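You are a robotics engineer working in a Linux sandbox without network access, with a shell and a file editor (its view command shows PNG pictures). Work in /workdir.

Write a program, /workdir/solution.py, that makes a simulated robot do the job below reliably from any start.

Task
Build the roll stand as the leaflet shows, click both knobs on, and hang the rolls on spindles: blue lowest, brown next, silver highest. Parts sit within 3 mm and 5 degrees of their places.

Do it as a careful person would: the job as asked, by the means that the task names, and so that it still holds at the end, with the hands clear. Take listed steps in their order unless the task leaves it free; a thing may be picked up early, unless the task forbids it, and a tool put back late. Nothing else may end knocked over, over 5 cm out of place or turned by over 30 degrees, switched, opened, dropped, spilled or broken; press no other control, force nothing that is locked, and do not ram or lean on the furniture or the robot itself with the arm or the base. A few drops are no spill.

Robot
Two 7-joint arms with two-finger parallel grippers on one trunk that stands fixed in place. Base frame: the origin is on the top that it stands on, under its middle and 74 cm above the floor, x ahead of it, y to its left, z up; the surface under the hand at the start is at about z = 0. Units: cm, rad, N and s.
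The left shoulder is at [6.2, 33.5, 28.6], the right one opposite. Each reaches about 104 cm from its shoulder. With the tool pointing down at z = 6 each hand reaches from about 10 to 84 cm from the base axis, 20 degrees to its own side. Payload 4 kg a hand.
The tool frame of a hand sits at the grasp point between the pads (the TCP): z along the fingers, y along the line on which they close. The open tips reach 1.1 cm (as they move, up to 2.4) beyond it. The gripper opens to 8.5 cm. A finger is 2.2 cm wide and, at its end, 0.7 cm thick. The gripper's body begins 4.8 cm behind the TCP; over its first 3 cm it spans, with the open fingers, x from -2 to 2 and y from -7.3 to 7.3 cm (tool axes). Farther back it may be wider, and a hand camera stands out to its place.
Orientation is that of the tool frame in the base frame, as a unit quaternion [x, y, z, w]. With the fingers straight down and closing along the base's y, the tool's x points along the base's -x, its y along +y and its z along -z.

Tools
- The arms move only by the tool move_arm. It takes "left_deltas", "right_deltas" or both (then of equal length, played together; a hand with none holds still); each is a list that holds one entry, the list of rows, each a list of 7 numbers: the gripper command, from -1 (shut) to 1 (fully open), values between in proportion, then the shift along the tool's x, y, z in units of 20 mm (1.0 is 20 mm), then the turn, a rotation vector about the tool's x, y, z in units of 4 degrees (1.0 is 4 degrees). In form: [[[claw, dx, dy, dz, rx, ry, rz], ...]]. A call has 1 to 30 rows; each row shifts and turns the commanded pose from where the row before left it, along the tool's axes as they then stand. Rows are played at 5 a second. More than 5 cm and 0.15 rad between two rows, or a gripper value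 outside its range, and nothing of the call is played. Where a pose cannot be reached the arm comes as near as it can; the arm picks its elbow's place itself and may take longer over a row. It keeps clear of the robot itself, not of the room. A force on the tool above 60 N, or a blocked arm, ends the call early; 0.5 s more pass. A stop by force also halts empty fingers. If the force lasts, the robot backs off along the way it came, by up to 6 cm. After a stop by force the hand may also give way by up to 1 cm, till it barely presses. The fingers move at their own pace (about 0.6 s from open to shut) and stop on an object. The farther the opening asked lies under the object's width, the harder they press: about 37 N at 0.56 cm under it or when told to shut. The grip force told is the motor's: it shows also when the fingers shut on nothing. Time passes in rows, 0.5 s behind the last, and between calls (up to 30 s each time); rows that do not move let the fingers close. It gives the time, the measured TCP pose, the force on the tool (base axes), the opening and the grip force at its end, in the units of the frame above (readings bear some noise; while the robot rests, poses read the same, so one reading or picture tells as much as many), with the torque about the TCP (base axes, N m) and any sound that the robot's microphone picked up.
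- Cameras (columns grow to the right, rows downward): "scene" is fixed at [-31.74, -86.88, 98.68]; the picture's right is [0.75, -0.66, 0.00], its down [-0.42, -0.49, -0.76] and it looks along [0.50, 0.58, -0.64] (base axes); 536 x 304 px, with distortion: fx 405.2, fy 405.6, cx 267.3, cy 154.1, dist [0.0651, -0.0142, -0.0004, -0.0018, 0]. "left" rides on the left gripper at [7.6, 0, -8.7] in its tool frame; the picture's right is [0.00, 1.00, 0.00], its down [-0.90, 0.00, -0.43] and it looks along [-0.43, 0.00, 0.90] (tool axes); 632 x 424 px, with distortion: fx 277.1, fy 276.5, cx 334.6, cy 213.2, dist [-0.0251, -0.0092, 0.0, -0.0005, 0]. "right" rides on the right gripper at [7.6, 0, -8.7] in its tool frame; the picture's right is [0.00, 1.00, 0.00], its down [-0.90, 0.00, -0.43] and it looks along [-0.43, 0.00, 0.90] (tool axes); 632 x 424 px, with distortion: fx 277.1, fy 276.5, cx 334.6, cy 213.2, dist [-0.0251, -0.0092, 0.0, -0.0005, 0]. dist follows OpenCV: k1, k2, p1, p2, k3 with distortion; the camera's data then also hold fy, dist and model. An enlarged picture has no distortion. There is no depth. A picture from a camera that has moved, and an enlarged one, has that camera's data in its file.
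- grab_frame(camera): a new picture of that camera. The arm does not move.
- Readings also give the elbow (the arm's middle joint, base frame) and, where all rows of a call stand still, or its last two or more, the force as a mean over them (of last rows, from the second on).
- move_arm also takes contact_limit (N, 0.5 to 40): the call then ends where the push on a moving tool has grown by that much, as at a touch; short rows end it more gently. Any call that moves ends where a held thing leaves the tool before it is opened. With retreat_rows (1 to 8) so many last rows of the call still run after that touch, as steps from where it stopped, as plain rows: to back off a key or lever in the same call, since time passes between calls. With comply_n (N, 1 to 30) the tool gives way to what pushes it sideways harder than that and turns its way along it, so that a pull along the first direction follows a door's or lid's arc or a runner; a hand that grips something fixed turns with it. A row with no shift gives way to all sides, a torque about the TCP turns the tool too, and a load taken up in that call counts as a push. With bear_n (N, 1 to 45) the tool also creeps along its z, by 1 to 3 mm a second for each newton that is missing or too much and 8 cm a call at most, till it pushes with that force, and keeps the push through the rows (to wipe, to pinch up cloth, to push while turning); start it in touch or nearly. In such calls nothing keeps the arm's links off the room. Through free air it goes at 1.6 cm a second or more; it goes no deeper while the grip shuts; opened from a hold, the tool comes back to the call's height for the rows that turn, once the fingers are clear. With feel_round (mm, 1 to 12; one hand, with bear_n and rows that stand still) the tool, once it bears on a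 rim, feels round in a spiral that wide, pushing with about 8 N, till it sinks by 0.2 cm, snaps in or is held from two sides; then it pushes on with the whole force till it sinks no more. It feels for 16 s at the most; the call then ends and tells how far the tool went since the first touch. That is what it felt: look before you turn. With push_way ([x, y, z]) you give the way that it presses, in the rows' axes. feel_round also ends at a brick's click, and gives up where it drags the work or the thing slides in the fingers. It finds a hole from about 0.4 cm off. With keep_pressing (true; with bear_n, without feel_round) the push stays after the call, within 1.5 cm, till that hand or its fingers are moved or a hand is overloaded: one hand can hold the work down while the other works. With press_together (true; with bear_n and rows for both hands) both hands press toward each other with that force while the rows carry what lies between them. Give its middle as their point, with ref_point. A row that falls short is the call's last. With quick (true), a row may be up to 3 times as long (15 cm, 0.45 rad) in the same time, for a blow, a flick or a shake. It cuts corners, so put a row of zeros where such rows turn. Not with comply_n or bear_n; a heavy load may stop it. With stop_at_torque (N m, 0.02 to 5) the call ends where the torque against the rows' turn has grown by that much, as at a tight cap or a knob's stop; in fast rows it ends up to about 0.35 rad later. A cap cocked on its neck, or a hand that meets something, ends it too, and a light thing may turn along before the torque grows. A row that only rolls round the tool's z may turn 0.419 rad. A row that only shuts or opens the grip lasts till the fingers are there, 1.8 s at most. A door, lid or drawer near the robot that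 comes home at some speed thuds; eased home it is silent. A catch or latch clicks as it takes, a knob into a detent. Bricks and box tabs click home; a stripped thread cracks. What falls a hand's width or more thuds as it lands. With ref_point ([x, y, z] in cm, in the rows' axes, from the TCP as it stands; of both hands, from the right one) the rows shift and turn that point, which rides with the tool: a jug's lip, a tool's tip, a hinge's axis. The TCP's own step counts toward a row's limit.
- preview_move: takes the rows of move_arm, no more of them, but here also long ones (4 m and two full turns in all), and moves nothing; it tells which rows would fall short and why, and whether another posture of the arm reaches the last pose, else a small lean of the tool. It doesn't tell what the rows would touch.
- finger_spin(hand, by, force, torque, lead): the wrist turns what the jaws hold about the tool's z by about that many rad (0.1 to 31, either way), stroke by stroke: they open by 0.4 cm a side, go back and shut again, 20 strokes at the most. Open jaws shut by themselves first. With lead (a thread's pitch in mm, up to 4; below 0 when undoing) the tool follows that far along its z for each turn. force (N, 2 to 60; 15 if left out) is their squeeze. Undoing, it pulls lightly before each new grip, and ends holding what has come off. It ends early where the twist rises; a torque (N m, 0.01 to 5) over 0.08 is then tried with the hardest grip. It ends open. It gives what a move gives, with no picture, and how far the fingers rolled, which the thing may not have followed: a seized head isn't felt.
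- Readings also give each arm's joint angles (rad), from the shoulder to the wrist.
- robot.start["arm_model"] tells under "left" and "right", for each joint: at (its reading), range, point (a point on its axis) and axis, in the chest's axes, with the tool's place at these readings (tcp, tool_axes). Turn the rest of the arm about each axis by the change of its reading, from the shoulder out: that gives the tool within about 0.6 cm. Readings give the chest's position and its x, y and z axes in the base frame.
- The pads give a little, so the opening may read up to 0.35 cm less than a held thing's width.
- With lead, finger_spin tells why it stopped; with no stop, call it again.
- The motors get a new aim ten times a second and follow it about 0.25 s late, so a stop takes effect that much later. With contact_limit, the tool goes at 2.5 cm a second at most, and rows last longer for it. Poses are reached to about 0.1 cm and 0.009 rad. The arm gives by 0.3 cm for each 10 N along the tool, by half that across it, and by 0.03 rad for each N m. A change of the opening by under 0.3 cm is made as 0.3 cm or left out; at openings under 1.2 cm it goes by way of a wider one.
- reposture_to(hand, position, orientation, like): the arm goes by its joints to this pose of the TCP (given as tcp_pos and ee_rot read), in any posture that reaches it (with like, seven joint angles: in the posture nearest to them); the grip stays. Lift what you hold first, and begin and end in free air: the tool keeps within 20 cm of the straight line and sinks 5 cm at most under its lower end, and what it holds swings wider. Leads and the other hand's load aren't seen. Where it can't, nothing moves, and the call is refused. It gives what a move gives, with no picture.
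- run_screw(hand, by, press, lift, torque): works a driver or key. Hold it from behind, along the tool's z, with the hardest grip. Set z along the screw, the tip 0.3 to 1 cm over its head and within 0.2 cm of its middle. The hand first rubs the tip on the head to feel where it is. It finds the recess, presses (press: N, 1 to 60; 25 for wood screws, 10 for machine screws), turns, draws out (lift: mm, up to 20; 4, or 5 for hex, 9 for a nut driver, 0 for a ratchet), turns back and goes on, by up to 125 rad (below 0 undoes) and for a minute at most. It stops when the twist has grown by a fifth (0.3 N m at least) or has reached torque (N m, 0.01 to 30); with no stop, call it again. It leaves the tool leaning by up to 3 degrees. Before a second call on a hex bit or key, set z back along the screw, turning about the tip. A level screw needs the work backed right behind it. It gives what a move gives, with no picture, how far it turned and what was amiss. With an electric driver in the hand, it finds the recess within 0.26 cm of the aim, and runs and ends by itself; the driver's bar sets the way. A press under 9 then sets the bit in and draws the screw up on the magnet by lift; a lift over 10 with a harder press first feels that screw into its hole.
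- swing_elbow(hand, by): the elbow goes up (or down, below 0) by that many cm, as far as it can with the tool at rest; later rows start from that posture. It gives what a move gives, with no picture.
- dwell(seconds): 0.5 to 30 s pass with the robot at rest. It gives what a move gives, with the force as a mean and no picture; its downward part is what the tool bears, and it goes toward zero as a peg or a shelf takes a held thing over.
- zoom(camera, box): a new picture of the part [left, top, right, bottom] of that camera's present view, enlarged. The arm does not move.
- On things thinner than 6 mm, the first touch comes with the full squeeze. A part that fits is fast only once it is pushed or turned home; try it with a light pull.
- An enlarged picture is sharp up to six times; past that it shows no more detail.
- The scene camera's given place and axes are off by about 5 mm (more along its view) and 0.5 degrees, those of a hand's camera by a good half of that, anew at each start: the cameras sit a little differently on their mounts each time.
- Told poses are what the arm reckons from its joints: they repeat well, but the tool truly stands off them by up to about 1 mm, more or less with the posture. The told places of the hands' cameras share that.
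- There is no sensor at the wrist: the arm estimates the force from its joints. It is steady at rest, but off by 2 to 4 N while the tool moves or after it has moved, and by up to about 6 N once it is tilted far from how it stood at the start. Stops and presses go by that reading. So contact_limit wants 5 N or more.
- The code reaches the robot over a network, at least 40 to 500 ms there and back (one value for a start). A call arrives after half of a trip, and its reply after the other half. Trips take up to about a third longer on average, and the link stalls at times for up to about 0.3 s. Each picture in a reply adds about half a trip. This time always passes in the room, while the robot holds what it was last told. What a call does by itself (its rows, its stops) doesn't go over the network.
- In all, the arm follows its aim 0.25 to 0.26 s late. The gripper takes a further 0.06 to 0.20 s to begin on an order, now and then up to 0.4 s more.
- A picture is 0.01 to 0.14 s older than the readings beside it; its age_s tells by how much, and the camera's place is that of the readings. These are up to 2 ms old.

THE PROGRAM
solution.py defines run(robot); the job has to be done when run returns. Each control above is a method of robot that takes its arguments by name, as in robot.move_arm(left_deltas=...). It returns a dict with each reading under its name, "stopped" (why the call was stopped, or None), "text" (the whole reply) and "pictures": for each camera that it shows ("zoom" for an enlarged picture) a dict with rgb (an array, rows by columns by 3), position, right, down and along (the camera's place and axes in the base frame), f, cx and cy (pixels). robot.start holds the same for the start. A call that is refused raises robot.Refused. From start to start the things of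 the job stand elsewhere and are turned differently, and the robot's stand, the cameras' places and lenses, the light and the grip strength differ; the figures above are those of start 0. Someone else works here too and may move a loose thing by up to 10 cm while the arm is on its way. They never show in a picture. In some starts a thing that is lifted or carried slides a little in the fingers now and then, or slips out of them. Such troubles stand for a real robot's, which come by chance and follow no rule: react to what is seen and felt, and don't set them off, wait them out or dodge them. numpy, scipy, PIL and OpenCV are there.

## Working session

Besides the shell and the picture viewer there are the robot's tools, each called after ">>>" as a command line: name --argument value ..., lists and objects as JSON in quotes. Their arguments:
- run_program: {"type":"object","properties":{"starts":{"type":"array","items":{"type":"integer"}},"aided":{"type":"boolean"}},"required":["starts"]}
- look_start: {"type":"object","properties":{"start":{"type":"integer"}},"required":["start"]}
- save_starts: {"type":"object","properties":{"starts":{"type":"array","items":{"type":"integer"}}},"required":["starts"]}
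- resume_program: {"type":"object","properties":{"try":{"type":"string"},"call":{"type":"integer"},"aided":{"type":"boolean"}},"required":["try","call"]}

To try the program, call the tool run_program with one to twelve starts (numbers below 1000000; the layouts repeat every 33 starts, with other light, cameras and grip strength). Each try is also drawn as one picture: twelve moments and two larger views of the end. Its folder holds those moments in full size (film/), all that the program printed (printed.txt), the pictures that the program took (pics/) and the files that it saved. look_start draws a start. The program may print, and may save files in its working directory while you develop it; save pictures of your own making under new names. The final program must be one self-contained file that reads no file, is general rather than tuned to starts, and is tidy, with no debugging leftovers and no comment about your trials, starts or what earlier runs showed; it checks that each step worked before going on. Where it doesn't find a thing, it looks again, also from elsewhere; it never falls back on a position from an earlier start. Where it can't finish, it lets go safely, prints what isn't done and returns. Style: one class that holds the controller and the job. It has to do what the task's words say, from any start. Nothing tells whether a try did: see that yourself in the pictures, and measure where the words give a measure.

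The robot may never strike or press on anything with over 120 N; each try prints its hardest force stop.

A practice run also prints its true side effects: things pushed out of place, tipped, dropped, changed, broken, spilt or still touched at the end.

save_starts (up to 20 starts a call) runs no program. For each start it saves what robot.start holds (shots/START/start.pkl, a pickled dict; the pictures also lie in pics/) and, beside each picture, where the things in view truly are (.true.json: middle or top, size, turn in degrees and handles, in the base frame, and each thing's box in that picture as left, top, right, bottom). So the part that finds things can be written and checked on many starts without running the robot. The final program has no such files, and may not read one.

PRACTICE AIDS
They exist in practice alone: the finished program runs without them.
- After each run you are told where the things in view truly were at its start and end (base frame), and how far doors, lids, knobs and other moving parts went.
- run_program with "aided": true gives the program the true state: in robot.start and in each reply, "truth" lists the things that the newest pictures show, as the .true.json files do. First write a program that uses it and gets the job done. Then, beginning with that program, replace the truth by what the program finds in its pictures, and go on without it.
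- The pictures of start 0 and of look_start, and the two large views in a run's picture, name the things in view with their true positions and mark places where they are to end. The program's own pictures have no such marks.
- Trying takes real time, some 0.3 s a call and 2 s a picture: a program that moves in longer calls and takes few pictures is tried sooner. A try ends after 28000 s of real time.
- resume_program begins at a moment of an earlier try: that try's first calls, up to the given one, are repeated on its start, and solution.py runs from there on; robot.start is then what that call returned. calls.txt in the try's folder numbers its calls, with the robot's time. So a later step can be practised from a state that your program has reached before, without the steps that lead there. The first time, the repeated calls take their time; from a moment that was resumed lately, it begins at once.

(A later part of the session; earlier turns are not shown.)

```bash
cd /workdir; cat dev/p2_arm.py
```

```text
class RollStand:
    """The robot's controller and the job."""

    def __init__(self, robot):
        self.robot = robot
        self.arms = {hand: self.arm_model(hand) for hand in HANDS}
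        self.joints, self.tool, self.width = {}, {}, {}
        self.read(robot.start)
        self.asked = {hand: OPEN for hand in HANDS}
        self.holds = {hand: [] for hand in HANDS}
        pictures = robot.start["pictures"]
        self.camera = {hand: inverse(self.tool[hand]) @ frame(*[pictures[hand][key] for key in ("right", "down", "position")])
                       for hand in HANDS}
        self.mount = {hand: np.eye(4) for hand in HANDS}
        self.white = {}
        self.heard = ""
        self.parts = {}
        self.fixtures = [self.new_part("mast foot", np.eye(4))]
        self.limits = [(Z, 19.0), (-X, -62.0), (-Y, -max(50.0, self.tool["left"][1, 3] + 9))]
        self.steps = [(kind, place) for kind, places in PLACES.items() for place in places]
        self.stand_checked = False

    @staticmethod
    def new_part(kind, pose, name=None):
        return Record(name=name or kind, kind=kind, shape=SHAPES[kind], pose=pose, grip=None, taken=None,
                      home=None, place=None, lost=False)

    # ------------------------------------------------------------ the arms' model

    def arm_model(self, hand):
        """Joint axes and tool pose with all joints at zero, where the arm points straight up."""
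        told = self.robot.start["arm_model"][hand]
        chest = shift(*self.robot.start["chest position"])
        chest[:3, :3] = np.transpose(self.robot.start["chest axes"])
        points, axes = [], []
        for point, axis, at in zip(told["point"], unit(told["axis"]), told["at"]):
            points.append(moved(chest, np.array(point)))
            axes.append(chest[:3, :3] @ axis)
            chest = chest @ shift(*point) @ turn(axis, -np.degrees(at)) @ inverse(shift(*point))
        points, axes = np.array(points), np.array(axes)
        skew = np.zeros((7, 4, 4))
        skew[:, :3, :3] = np.cross(np.eye(3), axes[:, None])
        skew[:, :3, 3] = np.cross(points, axes)
        tool = chest @ frame(*told["tool_axes"][:2], told["tcp"])
        low, high = np.transpose(told["range"])
        return Record(points=np.c_[points, np.ones(7)], axes=axes, skew=skew, square=skew @ skew, tool=tool,
                      low=np.maximum(low + 0.06, [-9, -9, -9, 0.3, -9, -9, -9]), high=high - [.06, .06, .06, .03, .06, .04, .06])

    def forward(self, hand, joints):
        """The tool's pose, and a point on each joint's axis and its direction."""
        arm = self.arms[hand]
        links = np.eye(4) + np.sin(joints)[:, None, None] * arm.skew + (1 - np.cos(joints))[:, None, None] * arm.square
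        for k in range(1, 7):
            links[k] = links[k - 1] @ links[k]
        return (links[6] @ arm.tool, np.einsum("kij,kj->ki", links[:, :3], arm.points),
                np.einsum("kij,kj->ki", links[:, :3, :3], arm.axes))

    def follow(self, hand, joints, poses):
        """The postures that the arm takes along these poses, or None where a joint runs out."""
        arm, postures = self.arms[hand], []
        low, high = np.minimum(arm.low, joints), np.maximum(arm.high, joints)
        for pose in poses:
            joints = self.settle(hand, joints, pose)
            if joints is None or np.any(joints < low - 0.01) or np.any(joints > high + 0.01):
                return None
            postures.append(joints)
        return postures

    def settle(self, hand, joints, pose):
        """The posture at this pose that the least joint motion leads to."""
        for _ in range(8):
            tool, points, axes = self.forward(hand, joints)
            error = np.r_[(pose[:3, 3] - tool[:3, 3]) / 100, cv2.Rodrigues(pose[:3, :3] @ tool[:3, :3].T)[0][:, 0]]
            if norm(error) < 5e-4:
                return joints
            jacobian = np.vstack([np.cross(axes, tool[:3, 3] - points).T / 100, axes.T])
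            joints = joints + jacobian.T @ np.linalg.solve(jacobian @ jacobian.T + 1e-5 * np.eye(6), error)
        return None

    def postures(self, hand, pose):
        """Elbow-up postures at this pose, the easiest first."""
        arm = self.arms[hand]
        shoulder = np.r_[arm.points[0, :2], arm.points[1, 2]]
        upper, fore, last = np.diff([arm.points[1, 2], arm.points[3, 2], arm.points[5, 2], arm.tool[2, 3]])
        span = pose[:3, 3] - last * pose[:3, 2] - shoulder
        reach, along = norm(span), unit(span)
        if not 24 < reach < upper + fore - 0.7:
            return []
        foot = (upper ** 2 - fore ** 2 + reach ** 2) / (2 * reach)
        signs = np.sign(arm.axes.sum(1))

        def splits(rotation):
            first, second = np.arctan2(rotation[1, 2], rotation[0, 2]), np.arccos(np.clip(rotation[2, 2], -1, 1))
            third = np.arctan2(rotation[2, 1], -rotation[2, 0])
            return [(first, second, third), (first + np.pi, -second, third + np.pi)]

        found = []
        for swivel in (1, 15, -15, 35, -35, 55, -55):
            aside = turn(along, swivel)[:3, :3] @ unit(Z - along * along[2])
            to_elbow = foot * along + np.sqrt(upper ** 2 - foot ** 2) * aside
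            hinge = unit(np.cross(to_elbow, span))
            first = np.column_stack([np.cross(hinge, unit(to_elbow)), hinge, unit(to_elbow)])
            bend = angle(to_elbow, span - to_elbow)
            rest = (first @ turn(Y, bend)[:3, :3]).T @ pose[:3, :3] @ arm.tool[:3, :3].T
            for a, b in itertools.product(splits(first), splits(rest)):
                joints = (signs * np.r_[a, np.radians(bend), b] + np.pi) % (2 * np.pi) - np.pi
                if np.all(joints > arm.low - 0.05) and np.all(joints < arm.high + 0.05):
                    strain = abs(swivel) / 40 + 0.3 * np.sum(joints[[0, 2, 4]] ** 2) + 0.5 * norm(joints - self.joints[hand])
                    found.append((strain, joints))
        settled = [self.settle(hand, joints, pose) for _, joints in sorted(found, key=lambda item: item[0])[:7]]
        return [q for q in settled if q is not None and np.all(q > arm.low) and np.all(q < arm.high)]

    # ------------------------------------------------------------ room around the arms

    def arm_balls(self, hand, joints):
        """The upper arm and the forearm as rows of x, y, z and radius."""
        points = self.forward(hand, joints)[1]
        centres = np.vstack([np.linspace(points[1], points[3], 9)[2:], np.linspace(points[3], points[5], 8)[1:]])
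        return np.c_[centres, np.r_[np.full(6, 5.5), 7.0, np.full(6, 5.0), 6.0]]

    def trunk_balls(self):
        """The arms' columns and shoulders, and the mast."""
        balls = [(-0.27 * z, 0, 8 + z, 3.0) for z in range(0, 100, 4)]
        for arm in self.arms.values():
            x, y = arm.points[0, :2]
            balls += [(x, y, z, 4.8) for z in np.arange(0, 23, 2.0)] + [(x, y, 25.5, 5.8), (x, y, 29, 6.3)]
        return np.array(balls)

    def load_points(self, hand):
        """What this hand carries, as points in the tool's axes."""
        loads = [moved(part.grip, part.shape.points[::3]) for part in self.holds[hand]]
        return np.vstack(loads) if loads else np.zeros((0, 3))

    def coarse_balls(self, hand, joints):
        """An arm in this posture with its hand and its load, in a coarse form."""
        balls = hand_balls(round(self.width[hand], 1))
        fine = balls[:, 3] < 1
        load = self.load_points(hand)[::6]
        balls = np.vstack([balls[~fine], balls[fine][::7] + [0, 0, 0, 0.6], np.c_[load, np.ones(len(load))]])
        return np.vstack([self.arm_balls(hand, joints), carried(self.forward(hand, joints)[0], balls)])

    def obstacles(self, hand, without=(), alone=False):
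        """All that this hand has to keep clear of; alone leaves out the other arm."""
        things = [part for part in list(self.parts.values()) + self.fixtures
                  if part.grip is None and not part.lost and not any(part is left_out for left_out in without)]
        other = [] if alone else [self.coarse_balls(OTHER[hand], self.joints[OTHER[hand]]) + [0, 0, 0, 1.0]]
        return Record(things=things, balls=np.vstack([self.trunk_balls()] + other))

    def room(self, balls, obstacles):
        """The least distance between these balls and the obstacles."""
        centres, radii = balls[:, :3], balls[:, 3]
        least = min(np.min(centres @ normal - offset - radii) for normal, offset in self.limits)
        low, high = centres.min(0) - 12, centres.max(0) + 12
        for thing in obstacles.things:
            near = norm(centres - moved(thing.pose, thing.shape.middle)) - radii < thing.shape.radius + 4
            if near.any():
                least = min(least, np.min(distance(thing.shape, moved(inverse(thing.pose), centres[near])) - radii[near]))
        others = obstacles.balls[np.all((obstacles.balls[:, :3] > low) & (obstacles.balls[:, :3] < high), axis=1)]
        return min(least, apart(balls, others))

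    def hand_room(self, poses, opening, obstacles, load=None, enough=-np.inf):
        """The least room for the hand and its load over these poses; it gives up below enough."""
        balls = hand_balls(round(opening, 1))
        if load is not None and len(load):
            balls = np.vstack([balls, np.c_[load, np.zeros(len(load))]])
        least = np.inf
        for pose in poses:
            least = min(least, self.room(carried(pose, balls), obstacles))
            if least < enough:
                break
        return least

    def arm_room(self, hand, postures, obstacles):
        """The least room for the arm's links, and between the hand and its own upper arm."""
        least = np.inf
        for joints in postures:
            balls, tool = self.arm_balls(hand, joints), self.forward(hand, joints)[0]
            fist = moved(tool, np.array([[0, 0, 0], [0, 0, -6], [3, 0, -10], [0, 0, -14]]))
            least = min(least, self.room(balls[1:], obstacles), np.min(norm(fist[:, None] - balls[:5, :3])) - 12)
        return least

    def passable(self, hand, joints, stops, obstacles):
        """Whether the arm, in this posture at the first stop, can go on through all the others."""
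        rest = self.follow(hand, joints, line(stops, 3.0))
        return rest is not None and self.arm_room(hand, [joints] + rest[::-2], obstacles) > 1.0

    def posture_for(self, hand, stops, obstacles):
        return next((joints for joints in self.postures(hand, stops[0]) if self.passable(hand, joints, stops, obstacles)), None)

    # ------------------------------------------------------------ moving

    def read(self, reply):
        for hand in HANDS:
            self.joints[hand] = np.array(reply[hand + "_joint angles"])
            self.tool[hand] = shift(*reply[hand + "_tcp_pos"])
            self.tool[hand][:3, :3] = Rotation.from_quat(reply[hand + "_ee_rot"]).as_matrix()
            self.width[hand] = float(np.clip(reply[hand + "_grip_width"], 0, OPEN))
        self.reply = reply

    def carry_on(self, reply):
        """Takes in a reply, and moves what the hands hold along with them."""
        self.read(reply)
        self.heard += str(reply.get("heard", ""))
        for hand in HANDS:
            for part in self.holds[hand]:
                part.pose = self.tool[hand] @ part.grip
        for hand, load in self.holds.items():
            if load and (self.width[hand] < load[0].shape.width - 0.6 or reply[hand + "_grasp_force"] < 1.0):
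                for part in self.unload(hand):
                    part.lost = True
                raise Trouble(f"the {load[0].name} slipped out of the {hand} hand")
        return reply["stopped"]

    def unload(self, hand):
        load, self.holds[hand] = self.holds[hand], []
        for part in load:
            part.grip = None
        return load

    def rows(self, hand, poses):
        grip = 2 * self.asked[hand] / OPEN - 1
        steps = [gap(a, b) for a, b in zip([self.tool[hand]] + poses, poses)]
        return [[grip] + [float(v) for v in step / [2, 2, 2, 4, 4, 4]] for step in steps]

    def play(self, hand, poses, **options):
        """Moves the tool through the poses; gives why it was stopped, if it was."""
        for first in range(0, len(poses), 30):
            rows = self.rows(hand, poses[first:first + 30])
            stopped = self.carry_on(self.robot.move_arm(**{hand + "_deltas": [rows]}, **options))
            if stopped:
                return stopped
        return None

    def move(self, hand, *stops, step=3.0):
        """A move in free air along straight lines."""
        stopped = self.play(hand, line([self.tool[hand], *stops], step))
        if stopped or norm(gap(self.tool[hand], stops[-1])[:3]) > 1.0:
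            raise Trouble(f"the {hand} hand did not get there ({stopped})")

    def home_in(self, hand, pose):
        """A move, and then small ones until the tool stands right at the pose."""
        for _ in range(3):
            off = gap(self.tool[hand], pose)
            if norm(off[:3]) < 0.09 and norm(off[3:]) < 0.3:
                break
            self.move(hand, pose, step=2.0)

    def fingers(self, hand, opening):
        self.asked[hand] = float(np.clip(opening, 0, OPEN))
        self.play(hand, [self.tool[hand]])

    def sweep_is_clear(self, hand, a, b, obstacles, margin):
        """Whether the arm can swing by its joints from posture a to posture b."""
        count = int(np.abs(b - a).max() / 0.07) + 2
        postures = np.linspace(a, b, count)
        poses = [self.forward(hand, joints)[0] for joints in postures]
        places = np.array([pose[:3, 3] for pose in poses])
        if np.max(norm(places - np.linspace(places[0], places[-1], count))) > 14 or places[:, 2].min() < places[[0, -1], 2].min() - 3:
            return False
        opening, load = self.width[hand], self.load_points(hand)
        need = min(margin, self.hand_room([poses[0], poses[-1]], opening, obstacles, load) - 0.3)
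        middle_first = sorted(range(1, count - 1), key=lambda k: (k % 4 > 0, abs(k - count / 2)))
        if self.hand_room([poses[k] for k in middle_first], opening, obstacles, load, need) < need:
            return False
        return self.arm_room(hand, postures[::3], obstacles) > min(1.0, self.arm_room(hand, [a, b], obstacles) - 0.3)

    def route(self, hand, goal, margin):
        """Postures that lead from the present one to the goal by clear swings, or None."""
        obstacles, start = self.obstacles(hand), self.joints[hand]
        if self.sweep_is_clear(hand, start, goal, obstacles, margin):
            return [goal]
        nodes = [start, goal]
        for end in (start, goal):
            pose = self.forward(hand, end)[0]
            outward = unit((pose[:3, 3] - self.arms[hand].points[0, :3]) * [1, 1, 0])
            for way in (8 * Z, 16 * Z, 26 * Z, -10 * pose[:3, 2], 12 * Z + 10 * outward, 22 * Z + 14 * outward):
                postures = self.follow(hand, end, line([pose, shift(*way) @ pose]))
                nodes += postures[-1:] if postures else []
        for between in np.linspace(start, goal, 5)[1:-1]:
            pose = self.forward(hand, between)[0]
            for place in (np.r_[pose[:2, 3], 30.0], np.r_[pose[:2, 3], 40.0], np.r_[36.0, 0.5 * pose[1, 3], 36.0]):
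                postures = self.follow(hand, between, line([pose, shift(*(place - pose[:3, 3])) @ pose]))
                nodes += postures[-1:] if postures else []
        opening, load = self.width[hand], self.load_points(hand)
        nodes[2:] = [q for q in nodes[2:] if self.hand_room([self.forward(hand, q)[0]], opening, obstacles, load) > margin]

        def length(i, j):
            return norm((nodes[i] - nodes[j]) * [1, 2, 1, 2, 0.5, 1, 0.3])

        queue, reached = [(0.0, 0.0, [0])], set()
        while queue:
            _, cost, path = heapq.heappop(queue)
            last = path[-1]
            if last in reached or (last and not self.sweep_is_clear(hand, nodes[path[-2]], nodes[last], obstacles, margin)):
                continue
            if last == 1:
                return [nodes[k] for k in path[1:]]
            reached.add(last)
            for k in set(range(len(nodes))) - reached:
                total = cost + length(last, k) + 0.5
                heapq.heappush(queue, (total + length(k, 1), total, path + [k]))
        return None

    def curve(self, hand, a, b):
        """Tool poses, a row apart, along which the joints turn evenly from posture a to posture b."""
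        shares = np.linspace(0, 1, 25)
        poses = [self.forward(hand, a + share * (b - a))[0] for share in shares]
        ways = np.array([gap(*pair) for pair in zip(poses, poses[1:])])
        rows = np.r_[0, np.cumsum(np.maximum(norm(ways[:, :3]) / 3.6, norm(ways[:, 3:]) / 7) + 1e-6)]
        marks = np.r_[np.linspace(0.4, rows[-1] - 0.4, int(rows[-1]) + 2) if rows[-1] > 1 else [], rows[-1]]
        return [self.forward(hand, a + share * (b - a))[0] for share in np.interp(marks, rows, shares)]

    def reposture(self, hand, joints):
        if np.abs(self.joints[hand] - joints).max() < 0.1:
            return
        pose = self.forward(hand, joints)[0]
        try:
            stopped = self.carry_on(self.robot.reposture_to(hand=hand, position=pose[:3, 3].tolist(), like=joints.tolist(),
                                                            orientation=Rotation.from_matrix(pose[:3, :3]).as_quat().tolist()))
        except self.robot.Refused as refusal:
            raise Trouble(f"the {hand} arm cannot swing there ({refusal})") from None
        if stopped:
            raise Trouble(f"the {hand} arm was stopped on its way ({stopped})")

    def travel(self, hand, goal, stops=(), alone=False):
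        """Takes the arm to a posture, or one as good for going on through the stops, round whatever is in the way."""
        nodes = self.route(hand, goal, 3.0) or self.route(hand, goal, 1.2)
        if nodes is None:
            raise Trouble(f"no clear way for the {hand} arm")
        obstacles = self.obstacles(hand)
        for a, b in zip([self.joints[hand]] + nodes, nodes):
            poses = self.curve(hand, a, b)
            postures = self.follow(hand, self.joints[hand], poses)
            if postures is None or self.arm_room(hand, postures[::2], obstacles) < min(1.0, self.arm_room(hand, [a, b], obstacles) - 0.3):
                self.reposture(hand, a)
                self.reposture(hand, b)
            elif stopped := self.play(hand, poses):
                raise Trouble(f"the {hand} arm was stopped on its way ({stopped})")
        elbows = [self.forward(hand, joints)[1][3] for joints in (self.joints[hand], goal)]
        obstacles = self.obstacles(hand, alone=alone)
        if norm(elbows[0] - elbows[1]) > 14 or not self.passable(hand, self.joints[hand], [self.tool[hand], *stops], obstacles):
            self.reposture(hand, goal)

    def make_way(self, hand, postures):
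        """Takes the other arm aside, if it is low or near where this arm is going to be."""
        other, now = OTHER[hand], self.joints[OTHER[hand]]
        postures = list(np.linspace(self.joints[hand], postures[0], 4)[1:-1]) + list(postures)
        needed = np.vstack([self.coarse_balls(hand, joints) for joints in postures])
        present = apart(needed, self.coarse_balls(other, now)) if self.tool[other][2, 3] > 20 else -np.inf
        if present > 9:
            return
        wall, obstacles, choices = -self.limits[2][1], self.obstacles(other), []
        spots = [(x, y, 30) for x in (34, 22, 44) for y in ((wall - 17, wall - 26, wall - 36) if other == "left" else (-32, -44, -56, -66))]
        for spot, yaw in itertools.product(spots, (heading(-self.tool[other][:3, 0]), -90, 180, 90)):
            pose = shift(*spot) @ turn(Z, yaw) @ DOWN
            if self.hand_room([pose], self.width[other], obstacles, self.load_points(other)) > 3:
                for joints in self.postures(other, pose)[:2]:
                    free = apart(needed, self.coarse_balls(other, joints))
                    if free > present + 2 and self.arm_room(other, [joints], obstacles) > 2:
                        choices.append((2 * np.abs(joints - now).max() + 6 * max(abs(joints[6]) - 2.5, 0) - min(free, 14), joints))
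        self.travel_to_one(other, choices)

    def travel_to_one(self, hand, choices, before=None):
        """Takes the arm to the cheapest of these postures to which there is a way; tells whether it did."""
        for _, joints in sorted(choices, key=lambda choice: choice[0])[:5]:
            if before:
                before(hand, [joints])
            if self.route(hand, joints, 1.2):
                self.travel(hand, joints)
                return True
        return False

    def visit(self, hand, poses):
        """Takes the hand to one of these poses, an early one or one that is easy to get to; tells whether it did."""
        obstacles, choices = self.obstacles(hand, alone=True), []
        for rank, pose in enumerate(poses):
            if len(choices) < 4 and self.hand_room([pose], self.width[hand], obstacles, self.load_points(hand)) > 1.5:
                joints = self.posture_for(hand, [pose], obstacles)
                if joints is not None:
                    choices.append((0.3 * rank + np.abs(joints - self.joints[hand]).max() + 3 * max(abs(joints[6]) - 2.5, 0), joints))
        return self.travel_to_one(hand, choices, self.make_way)

    def go(self, hand, stops, without=()):
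        """Takes the hand to the first of the stops, in a posture that is good for the others."""
        posture = self.posture_for(hand, stops, self.obstacles(hand, without, alone=True))
        if posture is None:
            raise Trouble(f"the {hand} arm cannot reach there")
        self.make_way(hand, [posture] + self.follow(hand, posture, line(stops, 3.0))[::-4])
        self.travel(hand, posture, stops[1:])
```

```bash
cd /workdir; sed -n 325,362p dev/p1_shapes.py; cat dev/p3_vision.py
```

```text
         "panel": [(shift(z=2) @ UPRIGHT, (1.2, 1.2, 0.1, 1.0, 0.3, 3.0))], "rail": [(shift(z=2.5) @ UPRIGHT, RACKED)],
         "tie": [(shift(z=2.3), RACKED)], "spindle": [(shift(z=2.6), RACKED)],
         "silver": [(shift(z=2.4), LOOSE)], "brown": [(shift(z=3.4), LOOSE)], "blue": [(shift(z=3.3), LOOSE)],
         "knob": [(shift(z=1.5) @ ON_END, (0.5, 0.5, 0.5, 1, 1, 0.1))]}
FALLEN = {kind: [(shift(z=height + 0.8) @ turn(X, flip), (0.8, 0.8, 0.8, 4.0, 4.0, 2.5)) for flip in (0, 180)[:1 + (kind == "panel")]]
          for kind, height in dict(panel=0.6, rail=0.5, tie=0.5, spindle=0.8, silver=1.75, brown=2.15, blue=2.05, knob=1.0).items()}
STANCES = [ON_END, ON_END @ turn(Z, 180)] + [turn(Z, yaw) for yaw in range(0, 360, 30)]

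# Where the parts belong, in the stand's axes, and the offsets from there by which they come in.
PLACES = {"panel": [shift(x, 0, BASE_TOP) @ frame(Y, Z) for x in (-SLOT_X, SLOT_X)],
          "rail": [shift(0, RAIL_Y, BASE_TOP + RAIL_FLOOR - RAIL_NOTCH + 1.5) @ UPRIGHT],
          "tie": [shift(0, STUD_Y, BASE_TOP + POST_TOP + 0.5)],
          "knob": [shift(x, STUD_Y, BASE_TOP + POST_TOP + 1 + KNOB_HEIGHT / 2) @ ON_END for x in (-SLOT_X, SLOT_X)],
          **{roll: [shift(0, y, BASE_TOP + floor + NECK_RADIUS - SAG)] for roll, (y, floor) in SEATS.items()}}
ENTRIES = {"panel": [(0, 0, 4.0), (0, 0, 1.6)], "rail": [(0, 0, 6.0), (0, 0, 3.0)], "tie": [(0, 0, 5.0), (0, 0, 2.6)],
           "knob": [(0, 0, 4.5), (0, 0, 1.8)], **dict.fromkeys(SEATS, [(0, -2, 16.0), (0, -1, 6.0), (0, 0, 3.3)])}

# A spindle's way into a roll, as offsets from there: first alongside it, where both cameras see both, then through.
ASIDE, ALONGSIDE, BEFORE, BEGUN = (-26.0, 6.2, 0), (-4.5, 6.2, 0), (-26.0, 0, 0), (-23.0, 0, 0)

# How far a load may have slid in the fingers: along the tool's x and z, and about its y.
SLIDES = [shift(x, 0, z) @ turn(Y, pitch) for x, z in ((0, 0), (0, 0.9), (-1, 0.3), (1, 0.3)) for pitch in (0, 8, -8, 16, -16, 26, -26)]

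# Where a stud may be, from where it was seen.
NEARBY = np.array(list(itertools.product(np.linspace(-0.6, 0.6, 41), repeat=2)))


def viewpoint(target, reach, yaw, lean=0.0):
    """The tool pose whose camera looks at the target from so far, leaning so much from straight down."""
    camera = shift(*target) @ turn(Z, yaw) @ turn(Y, -lean) @ DOWN @ shift(z=-reach)
    return camera @ turn(Y, CAMERA_PITCH) @ shift(*-CAMERA)


def tip_depth(opening):
    """How far the finger tips reach beyond the TCP at this opening."""
    return np.sqrt(5.72 ** 2 - (3.71 - (OPEN - opening) / 2) ** 2) - 3.25



    # ------------------------------------------------------------ seeing

    def look(self, hand):
        return self.new_view(hand, self.robot.grab_frame(camera=hand)["pictures"][hand])

    def new_view(self, hand, picture):
        told = self.tool[hand] @ self.camera[hand]
        view = Record(hand=hand, told=told, pose=told @ self.mount[hand], dist=picture.get("dist", np.zeros(5)),
                      focal=np.array([picture["f"], picture.get("fy", picture["f"])]),
                      centre=np.array([picture["cx"], picture["cy"]]),
                      image=cv2.GaussianBlur(np.float32(picture["rgb"]), (0, 0), 0.6))
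        view.screen = self.robot_depths(view)
        tints = np.log(cv2.GaussianBlur(view.image, (0, 0), 0.7) + 2)
        view.tints = np.dstack([tints[..., 0] - tints[..., 1], tints[..., 2] - tints[..., 1], tints[..., 1]])
        if hand not in self.white:
            self.white[hand] = self.bench_tint(view)
        view.tints -= np.float32([*self.white[hand][:2], np.percentile(view.tints[::4, ::4, 2], 80)])
        return view

    def robot_depths(self, view):
        """At a quarter of the picture's size, how far off the robot itself blocks the view."""
        rows, columns = np.indices(np.array(view.image.shape[:2]) // 4 + 1)
        flat = (4 * np.dstack([columns, rows]) - view.centre) / view.focal
        rays = np.float32(unit(np.dstack([flat * (1 - view.dist[0] * np.sum(flat ** 2, -1, keepdims=True)), np.ones(rows.shape)])))
        depths = np.full(rows.shape, 1000, np.float32)
        other = OTHER[view.hand]
        body = hand_balls(round(self.width[other], 1))
        body = body[body[:, 3] > 1]
        balls = np.vstack([self.trunk_balls(), carried(self.tool[other], body)]
                          + [self.arm_balls(hand, self.joints[hand]) for hand in HANDS])
        for centre, radius in zip(moved(inverse(view.pose), balls[:, :3]), balls[:, 3]):
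            if centre[2] > 0 and norm(centre) > radius + 2:
                depths[rays @ np.float32(centre) > np.sqrt(centre @ centre - radius ** 2)] = centre[2]
        for hand in HANDS:
            palm = (1.7, [(3.4, -4.8), (3.4, -8.0), (0, -8.0), (0, -4.8)])
            for (half, corners), side in itertools.product(finger_pieces(round(self.width[hand], 1)) + [palm], (-1, 1)):
                corners = np.array([(x, side * y, z) for y, z in corners for x in (-half, half)])
                pixels, away = project(view, moved(self.tool[hand], corners))
                if away.min() > 0.5:
                    cv2.fillConvexPoly(depths, cv2.convexHull(np.int32(np.clip(pixels * 4, -1e5, 1e5))), 0.0, shift=4)
        return cv2.erode(depths, np.ones((3, 3)))

    @staticmethod
    def bench_tint(view):
        """The commonest light and nearly neutral tint where the bench top lies in the view."""
        points = np.array(list(itertools.product(np.arange(0, 50, 1.5), np.arange(-55, 55, 1.5), [0.0])))
        pixels, depths = project(view, points)
        tints = sample(view.tints, pixels)[in_sight(view, pixels, depths)]
        tints = tints[norm(tints[:, :2] - [0.08, -0.11]) < 0.22]
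        tints = tints[tints[:, 2] > np.percentile(tints[:, 2], 55)]
        near = norm((tints[:, None] - tints) / [0.03, 0.04, 0.2]) < 1
        return np.median(tints[near[np.argmax(near.sum(1))]], 0)

    @staticmethod
    def body(parts, spread, axes=None):
        """Parts that move as one, with their leeway along and about the given axes (else the bench's, turned with the part)."""
        if axes is None:
            pose = parts[0].pose
            ahead = pose[:3, 0] if abs(pose[2, 0]) < 0.7 else pose[:3, 1]
            axes = shift(*moved(pose, parts[0].shape.middle)) @ turn(Z, heading(ahead))
        return Record(parts=parts, spread=np.array(spread, float), axes=axes, went=np.zeros(6),
                      places=[inverse(axes) @ part.pose for part in parts])

    def traces(self, body, view, leeway):
        """For each part of the body that shows, its edges and the colour steps within the leeway of them."""
        for part in body.parts:
            edges = outline(part, view, self.parts.values())
            if len(edges.points) > 3:
                reach = np.clip(np.percentile(norm(leverage(edges, body.axes) * leeway), 80) * 2.5 + 3, 4, 45)
                yield edges, steps_across(view, edges, part.shape.colour, int(reach))

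    @staticmethod
    def nudge(body, step):
        body.went = gap(body.axes, body.axes @ motion(body.went) @ motion(step))
        for part, place in zip(body.parts, body.places):
            part.pose = body.axes @ motion(body.went) @ place

    @staticmethod
    def stacked(traces):
        """Offsets, weights and pixels per cm of all traces together."""
        most = max(places.shape[1] for _, (places, _) in traces)
        return ([np.vstack([np.pad(steps[k], ((0, 0), (0, most - steps[k].shape[1]))) for _, steps in traces]) for k in (0, 1)]
                + [np.concatenate([norm(edges.gain) for edges, _ in traces])])

    def snap(self, body, views, guesses=30):
        """Brings a body from anywhere within its leeway roughly onto its edges."""
        traces = [trace for view in views for trace in self.traces(body, view, body.spread)]
        if traces:
            slopes = np.vstack([leverage(edges, body.axes) for edges, _ in traces])
            firsts = np.random.default_rng(0).normal(size=(guesses, 6)) * body.spread * np.linspace(0, 1.3, guesses)[:, None]
            blur = 0.35 * np.median(norm(slopes * body.spread) / self.stacked(traces)[2])
            some = slice(None, None, len(slopes) // 400 + 1)
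            self.nudge(body, align(slopes[some], *[rows[some] for rows in self.stacked(traces)], firsts, -body.went,
                                   body.spread, blur * 0.7 ** np.arange(9)))

    def fit(self, bodies, views, loose=(), mounts=False, blurs=(0.15, 0.04)):
        """Lays the bodies exactly on their edges; loose views, and if asked the cameras' mounts, may give as well."""
        spread = np.concatenate([body.spread for body in bodies] + [[0.07] * 3 + [0.07] * 3] * len(loose)
                                + [[0.25, 0.25, 0.45] + [0.35] * 3] * 2 * mounts)
        given = np.zeros((len(loose), 6))
        for blur in blurs:
            traces, slopes = [], []
            for (b, body), view in itertools.product(enumerate(bodies), views):
                for edges, steps in self.traces(body, view, np.r_[[blur] * 3, 0, 0, 0]):
                    rows = np.zeros((len(edges.points), len(spread) // 6, 6))
                    rows[:, b] = leverage(edges, body.axes @ motion(body.went))
                    columns = [len(bodies) + k for k, other in enumerate(loose) if other is view]
                    rows[:, columns + [HANDS.index(view.hand) - 2] * mounts] = -leverage(edges, view.pose)[:, None]
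                    traces.append((edges, steps))
                    slopes.append(rows.reshape(len(rows), -1))
            if not traces:
                return
            went = np.concatenate([body.went for body in bodies] + list(given)
                                  + [gap(np.eye(4), self.mount[hand]) for hand in HANDS] * mounts)
            step = align(np.vstack(slopes), *self.stacked(traces), np.zeros((1, len(spread))), -went, spread,
                         blur * 0.7 ** np.arange(7)).reshape(-1, 6)
            for body, part_step in zip(bodies, step):
                self.nudge(body, part_step)
            given += step[len(bodies):len(bodies) + len(loose)]
            for hand, mount_step in zip(HANDS * mounts, step[-2:]):
                self.mount[hand] = self.mount[hand] @ motion(mount_step)
            for view in views:
                view.pose = view.told @ self.mount[view.hand]
            for view, offset in zip(loose, given):
                view.pose = view.pose @ motion(offset)

    def match(self, part, views, claims=None):
        """How well the part shows on all its sides where it is thought to be (0 to 1), and how many cm of edge are in sight."""
        hits, counts = np.zeros(8), np.zeros(8)
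        for k, view in enumerate(views):
            edges = outline(part, view, self.parts.values())
            if len(edges.points) > 3:
                places, weights = steps_across(view, edges, part.shape.colour, 4)
                width = np.hypot(1.0, 0.05 * norm(edges.gain))[:, None]
                hit = np.max(weights * np.exp(-0.5 * (places / width) ** 2), 1)
                if claims:
                    hit *= 1 - 0.7 * sample(claims[k], edges.pixels)
                outward = edges.gain @ self.body([part], 0).axes[:3, :3]
                sides = np.rint(np.arctan2(outward[:, 1], outward[:, 0]) * 4 / np.pi).astype(int) % 8
                hits += np.bincount(sides, hit * np.where(edges.rim, 1.0, 0.3), 8)
                counts += np.bincount(sides, np.where(edges.rim, 1.0, 0.3), 8)
        return (np.sum(np.sqrt(hits)) / (np.sum(np.sqrt(counts)) + 1)) ** 2, counts.sum() * part.shape.step

    def claimed(self, view, but):
        """A mask of the edges in the view that belong to known parts."""
        mask = np.zeros(view.image.shape[:2], np.float32)
        for part in self.parts.values():
            if part is not but:
                edges = outline(part, view, [other for other in self.parts.values() if other is not but])
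                along = edges.across[:, ::-1] * [1, -1] * norm(edges.gain)[:, None] * part.shape.step / 2
                cv2.polylines(mask, list(np.int32(np.rint(np.stack([edges.pixels - along, edges.pixels + along], 1)))), False, 1.0, 2)
        return mask

    def plan_view(self, part, views, cells, height):
        """Seen from above at this height: where the part's colour shows, and how strong and which way the edges run."""
        points = np.dstack([cells, np.full(cells.shape[:2], height)])
        total, count = np.zeros((3,) + cells.shape[:2], np.float32), np.zeros(cells.shape[:2], np.float32)
        for view in views:
            pixels, depths = project(view, points)
            taken = np.zeros(view.image.shape[:2], np.float32)
            for other in self.parts.values():
                corners, away = project(view, moved(other.pose, other.shape.points))
                if other is not part and other.shape.colour != "grey" and np.sum(away > 1) > 2:
                    cv2.fillConvexPoly(taken, cv2.convexHull(np.int32(corners[away > 1])), 1.0)
            free = in_sight(view, pixels, depths) & (sample(cv2.dilate(taken, np.ones((5, 5))), pixels) < 0.5)
            tints = sample(cv2.blur(view.tints, (2, 2)), pixels)
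            total += free * np.array([likeness(tints, part.shape.colour), *edge_field(tints * [2, 2, 1], 0.06)])
            count += free
        total[0] += 0.1 * (0.2 + 0.7 * total[0].sum() / (count.sum() + 1))
        return total / (count + 0.1)

    def candidates(self, part, rest, views, area, count):
        """The poses in the area at which the part, resting this way, gets the most votes from the views."""
        cells = np.dstack(np.meshgrid(*[np.arange(low - 18, high + 18, CELL) for low, high in area]))
        size = [fft.next_fast_len(n) for n in cells.shape[:2]]
        heights = moved(rest, part.shape.points)[:, 2]
        layers = np.linspace(heights.min(), heights.max(), 5 if np.ptp(heights) > 6 else 2)
        half = int(part.shape.radius / CELL) + 6
        patch = np.dstack(np.meshgrid(*[CELL / 3 * np.arange(-3 * half - 1, 3 * half + 2)] * 2))
        yaws = np.arange(0, 360 if part.kind == "panel" else 180, max(3, 30 / part.shape.radius))
        votes = np.zeros((len(yaws), *size), np.float32)

        def tally(fields, kernels):
            return fft.irfft2(np.sum(fields * np.conj(fft.rfft2(np.float32(kernels), size)), 0), size)

        for low, high in zip(layers, layers[1:]):
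            fields = fft.rfft2(self.plan_view(part, views, cells, (low + high) / 2), size)
            foot = np.float32(np.any([distance(part.shape, moved(inverse(rest), np.dstack([patch, np.full(patch.shape[:2], z)]))) < 0.05
                                      for z in np.linspace(low + 0.15, high - 0.15, 5)], 0))
            for k, yaw in enumerate(yaws):
                turned = cv2.warpAffine(foot, cv2.getRotationMatrix2D([3 * half + 1] * 2, -yaw, 1), foot.shape)
                inside = cv2.resize(turned, [2 * half + 1] * 2, interpolation=cv2.INTER_AREA)
                ring = cv2.dilate(inside, np.ones((7, 7))) - inside
                votes[k] += tally(fields[:1], [inside / inside.sum() - 0.6 * ring / ring.sum()])
                if len(layers) == 2:
                    facing = np.rint((np.degrees(np.arctan2(*np.gradient(inside))) - yaw) / 90) % 4
                    sides = [edge_field(inside[..., None], 0.3) * (facing == side) for side in range(4)]
                    votes[k] += (sum(np.sqrt(np.maximum(tally(fields[1:], side), 0)) for side in sides)
                                 / sum(np.sqrt(np.hypot(*side).sum()) for side in sides)) ** 2
        votes = np.roll(votes, (half, half), (1, 2))[:, :cells.shape[0], :cells.shape[1]]
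        votes[:, np.any((cells < np.transpose(area)[0]) | (cells > np.transpose(area)[1]), -1)] = -9
        poses = []
        for _ in range(count):
            k, row, column = np.unravel_index(np.argmax(votes), votes.shape)
            poses.append(shift(*cells[row, column]) @ turn(Z, yaws[k]) @ rest)
            alike = abs(np.sin(np.radians(yaws - yaws[k]) * 180 / (yaws[-1] + yaws[1]))) < 1.5 / part.shape.radius
            votes[alike] -= 9 * (norm(cells - cells[row, column]) < 2.2)
        return poses

    def find(self, part, views, rests, area):
        """Looks for the part all over the area, and next to its like in the rack; gives the match at the best place, where it leaves the part."""
        found, claims = [], [self.claimed(view, part) for view in views]
        guesses = [(pose, spread) for rest, spread in rests
                   for pose in self.candidates(part, rest, views, area, {"panel": 10, "silver": 16}.get(part.kind, 4))]
        guesses += [(other.pose @ shift(z=side * RACK_PITCH) @ turn(Y, flip), rests[0][1]) for other in self.parts.values()
                    if other is not part and other.kind == part.kind == "panel" for side in (1, -1) for flip in (0, 180)]
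        for part.pose, spread in guesses:
            self.snap(self.body([part], spread), views, 80)
            self.snap(self.body([part], 0.6 * np.array(spread)), views)
            score, seen = self.match(part, views, claims)
            found.append((score * min(1.0, seen / part.shape.radius / 2.5) * (not self.overlaps(part)), part.pose))
        score, part.pose = max(found, key=lambda item: item[0])
        return score

    def overlaps(self, part):
        """Whether the part would reach deep into the bench or into another part."""
        points = moved(part.pose, part.shape.points)
        return points[:, 2].min() < -0.7 or any(
            np.mean(distance(other.shape, moved(inverse(other.pose), points)) < -0.1) > 0.12
            for other in self.parts.values() if other is not part and other.shape.colour != "grey")
```

```bash
cd /workdir; cat dev/p4_survey.py dev/p5_handle.py
```

```text
    # ------------------------------------------------------------ finding the parts

    def glance(self, hand, target, reach, lean=0.0, yaws=(-90, -60, -120, -30, -150, 90, 150, 30)):
        """A view of the target from above, in a list that is empty if the hand cannot get there."""
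        if self.visit(hand, [viewpoint(target, reach + more, yaw, lean) for more in (0, 5) for yaw in yaws]):
            return [self.look(hand)]
        return []

    def lookouts(self):
        """Further places to look from: hand and point of the bench."""
        wall = -self.limits[2][1]
        return [("left", (16, min(wall - 14, 54), 0)), ("left", (18, 12, 0)), ("right", (16, -50, 0)), ("right", (18, -14, 0)),
                ("left", (42, wall - 26, 0)), ("right", (42, wall - 90, 0))]

    def views_of(self, spot, reach):
        """Two views of a spot from different sides, by an empty hand if there is one."""
        views = []
        for hand in sorted(HANDS, key=lambda side: norm(self.arms[side].points[0, :3] - spot) + 100 * len(self.holds[side])):
            for yaws in ((-60, -40, -80, -10, 20), (-150, -170, -120, 170, 120)):
                views += self.glance(hand, spot, reach, 18, yaws) if len(views) < 2 else []
        return views

    def locate(self, part, views, rests, area, lookouts):
        """Finds a part in the views; until it is sure it takes more, first of the likeliest place and then from the lookouts."""
        score = self.find(part, views, rests, area)
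        if score < SURE[part.kind]:
            views += self.views_of(part.pose[:3, 3] * [1, 1, 0], 36)
            while (score := self.find(part, views, rests, area)) < SURE[part.kind] and lookouts:
                views += self.glance(*lookouts.pop(0), 44)
        print(part.name, round(score, 2), part.pose[:3, 3].round(1))  # DEV
        if score < 0.7 * SURE[part.kind]:
            raise Trouble(f"the {part.name} is nowhere to be seen")

    def examine(self, part):
        """Looks closely at a loose part, to tell exactly where it rests, and a knob on which end or side."""
        views, found = self.views_of(part.pose[:3, 3], 18 + part.shape.radius), []
        self.snap(self.body([part], LOOSE), views, 80)
        for part.pose in [shift(*part.pose[:3, 3]) @ stance for stance in STANCES] if part.kind == "knob" else [part.pose]:
            body = self.body([part], (0.2, 0.2, 0.3, 0.1, 1.0, 10 / part.shape.radius))
            self.snap(body, views)
            self.fit([body], views)
            found.append((self.match(part, views)[0], part.pose))
        score, part.pose = max(found, key=lambda item: item[0])
        print(" examine", part.name, len(views), np.array([s for s, _ in found]), part.pose[:3, 3], part.pose[:3, 0])  # DEV
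        if part.kind == "knob":
            part.pose[2, 3] = max(round(part.pose[2, 3]), 1) + 0.04

    def discover(self, name, views, area, lookouts):
        """Finds a part that is not known yet."""
        kind = name.rstrip(" 123")
        part = self.new_part(kind, np.eye(4), name)
        self.locate(part, views, RESTS[kind], area, lookouts)
        self.parts[name] = part
        return part

    def survey(self):
        """Finds all parts, and how the cameras sit on the hands."""
        views, near = [], []
        for hand, side in (("left", 1), ("right", -1)):
            views += self.glance(hand, (26, 29 * side, 0), 52, yaws=(-35, -60, -10, -90))
        base = self.discover("base", views, [(15, 50), (-30, 40)], [("right", (32, -10, 0)), ("left", (32, 15, 0))])
        middle = base.pose[:3, 3] + BASE_TOP * Z
        self.limits[2] = (-Y, -middle[1] - 56)
        for hand, side in (("right", -1), ("left", 1)):
            near += self.glance(hand, middle, 33, 15, (-60, -40, -80)) + self.glance(hand, middle, 34, 5, (-170, -150, 170, -125))
            views += self.glance(hand, (35, middle[1] + 32 * side, 0), 47, yaws=(-150, -125, -100, 180))
        self.snap(self.body([base], FLAT), near)
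        base.pose = levelled(base.pose)
        self.fit([self.body([base], STILL)], views + near, views + near, mounts=True, blurs=(0.6, 0.4, 0.2, 0.1))
        lookouts, bench = self.lookouts(), [(1, 52), (middle[1] - 62, middle[1] + 62)]
        for name in ("tie", "rail", "spindle 1", "spindle 2", "spindle 3", "blue", "brown", "panel 1", "panel 2"):
            self.discover(name, views, bench, lookouts)
        racked = [part for part in self.parts.values() if part.kind not in SEATS]
        for part in racked:
            rest = RESTS[part.kind][0][0]
            part.pose = levelled(part.pose @ inverse(rest)) @ rest
        self.fit([self.body([part], STILL) for part in racked], views + near, views + near, mounts=True, blurs=(0.3, 0.15, 0.05))
        for name, side in (("left tray", 1), ("right tray", -1)):
            tray = self.discover(name, views, [(22, 45), sorted(middle[1] + side * np.array([20, 52]))], [])
            tray.pose = tray.pose @ turn(Z, -90 * round(heading(tray.pose[:3, 0]) / 90))
        for name in ("knob 1", "knob 2", "silver"):
            self.discover(name, views, bench, lookouts)
        left, right = (self.parts[name].pose[:3, 3] for name in ("left tray", "right tray"))
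        leaflet = unit(np.array([-26.5, 0, 19.3]))
        self.limits = [(Z, 0.0), (-X, -right[0] - 38), (-Y, -max((left[1] + right[1]) / 2 + 56, left[1] + 21)),
                       (leaflet, leaflet[0] * (right[0] + 15))]
        for name in ("silver", "blue", "brown", "knob 1", "knob 2"):
            self.examine(self.parts[name])

    def find_again(self, part):
        """Looks for a part that has been moved or has fallen, round where it last was."""
        last, spot = part.pose, part.pose[:3, 3] * [1, 1, 0]
        rests = RESTS[part.kind] + FALLEN[part.kind] + [(inverse(levelled(last)) @ last, (0.8, 0.8, 0.8, 4.0, 4.0, 2.5))]
        try:
            self.locate(part, self.views_of(spot, 36), rests, [(at - 24, at + 24) for at in spot[:2]], self.lookouts())
        except Trouble:
            part.pose = last
            raise
        part.lost = False
        self.examine(part)

    def find_stand(self):
        """Looks at the stand from above, and all round for it if it has been moved."""
        base = self.parts["base"]
        last, parts = base.pose, self.parts
        views, found = self.views_of(last[:3, 3] + BASE_TOP * Z, 40), []
        self.parts = {name: part for name, part in parts.items() if part.place is None}
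        self.find(base, views, RESTS["base"], [(at - 14, at + 14) for at in last[:2, 3]])
        self.parts = parts
        for base.pose in (last, base.pose @ turn(Z, 180 * (angle(base.pose[:3, 0], last[:3, 0]) > 90))):
            stand = self.stand()
            self.snap(stand, views)
            self.fit([stand], views)
            found.append((self.match(base, views)[0], base.pose))
        score, base.pose = max(found, key=lambda item: item[0])
        print("stand", round(score, 2), gap(last, base.pose))  # DEV
        self.stand()
        self.stand_checked = True

    # ------------------------------------------------------------ choosing holds

    @staticmethod
    def approach(tool):
        """The stops for taking something with the tool at this pose."""
        return [tool @ shift(z=-7), tool, shift(z=7) @ tool]

    def delivery(self, kind, tool):
        """The stops for putting a part on the stand with the tool at this pose."""
        axes = self.parts["base"].pose[:3, :3]
        return [shift(*axes @ offset) @ tool for offset in ENTRIES[kind]] + [tool, tool @ shift(z=-7)]

    def choices(self, hand, part, poses, hold, opening, stops_for, joints, limit=30.0):
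        """Ever easier ones of the part's poses for this hold: their cost, the pose and the posture."""
        obstacles, least = self.obstacles(hand, [part], alone=True), -0.2 if part.kind in SEATS else 0.02
        tools = [pose @ hold for pose in poses]
        now = self.forward(hand, joints)[0]
        costs = [angle(tool[:3, 2], -Z) / 30 + norm(gap(now, tool)[3:]) / 400 + 0.6 * (pose[2, 3] - poses[0][2, 3])
                 for pose, tool in zip(poses, tools)]
        for k in np.argsort(costs):
            if costs[k] >= limit:
                break
            stops = stops_for(tools[k])
            room = self.hand_room([tools[k]] + line([tools[k], tools[k] @ shift(z=-7)], 1.0), opening, obstacles, enough=least)
            if room >= least:
                room = min(room, self.hand_room(line(stops, 1.2), part.shape.width, obstacles, enough=least))
            cost = costs[k] + 4 * max(0.45 - room, 0)
            if room >= least and cost < limit and (posture := self.posture_for(hand, stops, obstacles)) is not None:
                cost += 0.1 * np.abs(posture - joints).max() + max(abs(posture[6]) - 2.6, 0) + 4 * max(1.1 - posture[3], 0)
                yield cost, poses[k], posture
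                limit = min(limit, cost)

    def easiest(self, *arguments):
        return min(self.choices(*arguments), key=lambda choice: choice[0], default=(np.inf, None, None))

    def plan(self, part, goals, hands=HANDS):
        """The best hand and hold for taking the part, and if there are goals for bringing it to one of them; or None."""
        best, least = None, 30.0
        for hand in sorted(hands, key=lambda side: norm(self.arms[side].points[0, :3] - part.pose[:3, 3])):
            for cost, hold, opening in holds(part.kind):
                if cost >= least:
                    break
                taking, pose, posture = self.easiest(hand, part, twins(part.kind, part.pose), hold, opening,
                                                     self.approach, self.joints[hand], least - cost)
                setting, goal = 0.0, None
                if goals and pose is not None:
                    setting, goal, _ = self.easiest(hand, part, goals, hold, part.shape.width + RELEASE,
                                                    partial(self.delivery, part.kind), posture, least - cost - taking)
                if cost + taking + setting < least:
                    least = cost + taking + setting
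                    best = Record(cost=least, part=part, hand=hand, hold=hold, opening=opening, pose=pose, goal=goal)
            least -= 0.5
        return best

    # ------------------------------------------------------------ taking and letting go

    def clasp(self, hand, part):
        """Closes the fingers on the part, on a roll by stages and only so far that it holds; tells whether it does."""
        width = part.shape.width
        if part.kind not in SEATS:
            self.fingers(hand, 0)
            return abs(self.width[hand] + 0.05 - width) < 0.25
        for under in (0.33, 0.43, 0.53, 0.63):
            self.fingers(hand, width + 0.3)
            self.fingers(hand, width - under)
            print(f"  ({under:.2f} {self.width[hand]} {self.reply[hand + '_grasp_force']})", end="")  # DEV
            if self.reply[hand + "_grasp_force"] > GENTLE:
                return self.width[hand] < width + 0.25
        return False

    def seize(self, plan):
        """Looks at the part from close by, and takes hold of it."""
        hand, part = plan.hand, plan.part
        part.pose = plan.pose
        print(part.kind, hand, round(plan.cost, 2), self.reply["t"])  # DEV
        self.fingers(hand, plan.opening)
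        self.go(hand, self.approach(part.pose @ plan.hold), [part])
        view = self.look(hand)
        body = self.body([part], (0.3, 0.3, 0.15, 0.5, 0.5, 1.0))
        self.snap(body, [view])
        self.fit([body], [view])
        level = part.pose[2, 3] - KNOB_HEIGHT / 2
        if part.kind == "knob" and level < BASE_TOP + 0.5:
            eye = view.pose[:3, 3] - part.pose[:3, 3]
            part.pose = shift(*eye * (round(level) - level) / eye[2]) @ part.pose
        score, seen = self.match(part, [view])
        print(" pick", part.name, hand, body.went, round(score, 2), round(seen))  # DEV
        part.lost, part.place = True, None
        if score < 0.6 * SURE[part.kind]:
            raise Trouble(f"the {part.name} is not where it was")
        back, grasp, _ = self.approach(part.pose @ plan.hold)
        self.move(hand, back, grasp @ shift(z=-5))
        if self.play(hand, line([self.tool[hand], grasp], 0.5), contact_limit=10):
            raise Trouble(f"the {hand} hand met something on its way to the {part.name}")
        if not self.clasp(hand, part):
            raise Trouble(f"the {hand} hand has no proper hold on the {part.name} ({self.width[hand]})")
        off = gap(np.eye(4), inverse(self.tool[hand]) @ grasp) * [1, 0, 1, 0, 1, 0]
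        part.grip = part.taken = motion(off) @ inverse(plan.hold)
        part.home, part.lost, self.holds[hand] = part.pose, False, [part]

    def pick(self, plan):
        self.seize(plan)
        for rise, step in ((2, 0.7), (5, 2.0)):
            self.move(plan.hand, shift(z=rise) @ self.tool[plan.hand], step=step)
        self.sight(plan.hand)

    def load_body(self, hand, views):
        """What the hand holds, as a body that lies on its edges; where it does not show, it is sought further off."""
        parts, pads, found = self.holds[hand], self.tool[hand] @ shift(z=1.2), []
        for slide in SLIDES:
            for part in parts:
                part.pose = pads @ slide @ shift(z=-1.2) @ part.taken
            body = self.body(parts, IN_HAND, pads)
            self.snap(body, views)
            self.fit([body], views)
            found.append((self.match(parts[0], views)[0] * (0.75 if found else 1.0), body))
            if found[0][0] > 0.6 * SURE[parts[0].kind]:
                break
        body = max(found, key=lambda item: item[0])[1]
        self.nudge(body, np.zeros(6))
        body.slid = bool(body is not found[0][1] or norm(body.went / body.spread) > 3)
        return body

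    def sight(self, *hands, bodies=()):
        """Measures how the loads sit in these hands, and in the same pictures where the other bodies are."""
        views = [self.look(hand) for hand in hands]
        loads = [self.load_body(hand, views) for hand in hands]
        for body in bodies:
            self.snap(body, views)
        self.fit([*loads, *bodies], views)
        for hand, load in zip(hands, loads):
            for part in load.parts:
                part.grip = inverse(self.tool[hand]) @ part.pose
                if load.slid or len(hands) > 1:
                    part.taken = part.grip
        print("  hand", *[f"{b.went[[0, 1, 2, 4, 5]]} {self.match(b.parts[0], views)[0]:.2f}" + " SLID" * getattr(b, "slid", 0) * 1 for b in [*loads, *bodies]])  # DEV
        return views

    def release(self, hand):
        """Lets go, and draws the hand back."""
        self.fingers(hand, self.unload(hand)[0].shape.width + RELEASE)
        away = self.tool[hand] @ shift(z=-7)
        self.play(hand, line([self.tool[hand], away @ shift(z=4.5)], 1.0))
        self.move(hand, away)

    def holder(self, part):
        return next((hand for hand in HANDS if any(part is held for held in self.holds[hand])), None)

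    def lower(self, hand, target, force, beyond=0.4):
        """Goes down until the load meets something; gives how far above the target that is."""
        self.play(hand, line([self.tool[hand], shift(z=-beyond) @ target], 0.25), contact_limit=force)
        return self.tool[hand][2, 3] - target[2, 3]

    def set_down(self, hand, pose=None):
        """Puts the hand's load down in this pose, else where it was taken from."""
        part = self.holds[hand][0]
        back, grasp, lifted = self.approach((part.home if pose is None else pose) @ inverse(part.grip))
        self.go(hand, [lifted, grasp, back])
        self.lower(hand, grasp, 8)
        self.release(hand)

    def withdraw(self, hand):
        """Takes a hand that is close to something out of the work."""
        if self.hand_room([self.tool[hand]], self.width[hand], self.obstacles(hand, alone=True), self.load_points(hand)) < 3 or self.tool[hand][2, 3] < 12:
            if not self.holds[hand]:
                self.fingers(hand, self.width[hand] + RELEASE)
            away = shift(z=7) @ self.tool[hand] if self.holds[hand] else self.tool[hand] @ shift(z=-7)
            self.play(hand, line([self.tool[hand], away], 0.5), contact_limit=25)
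```

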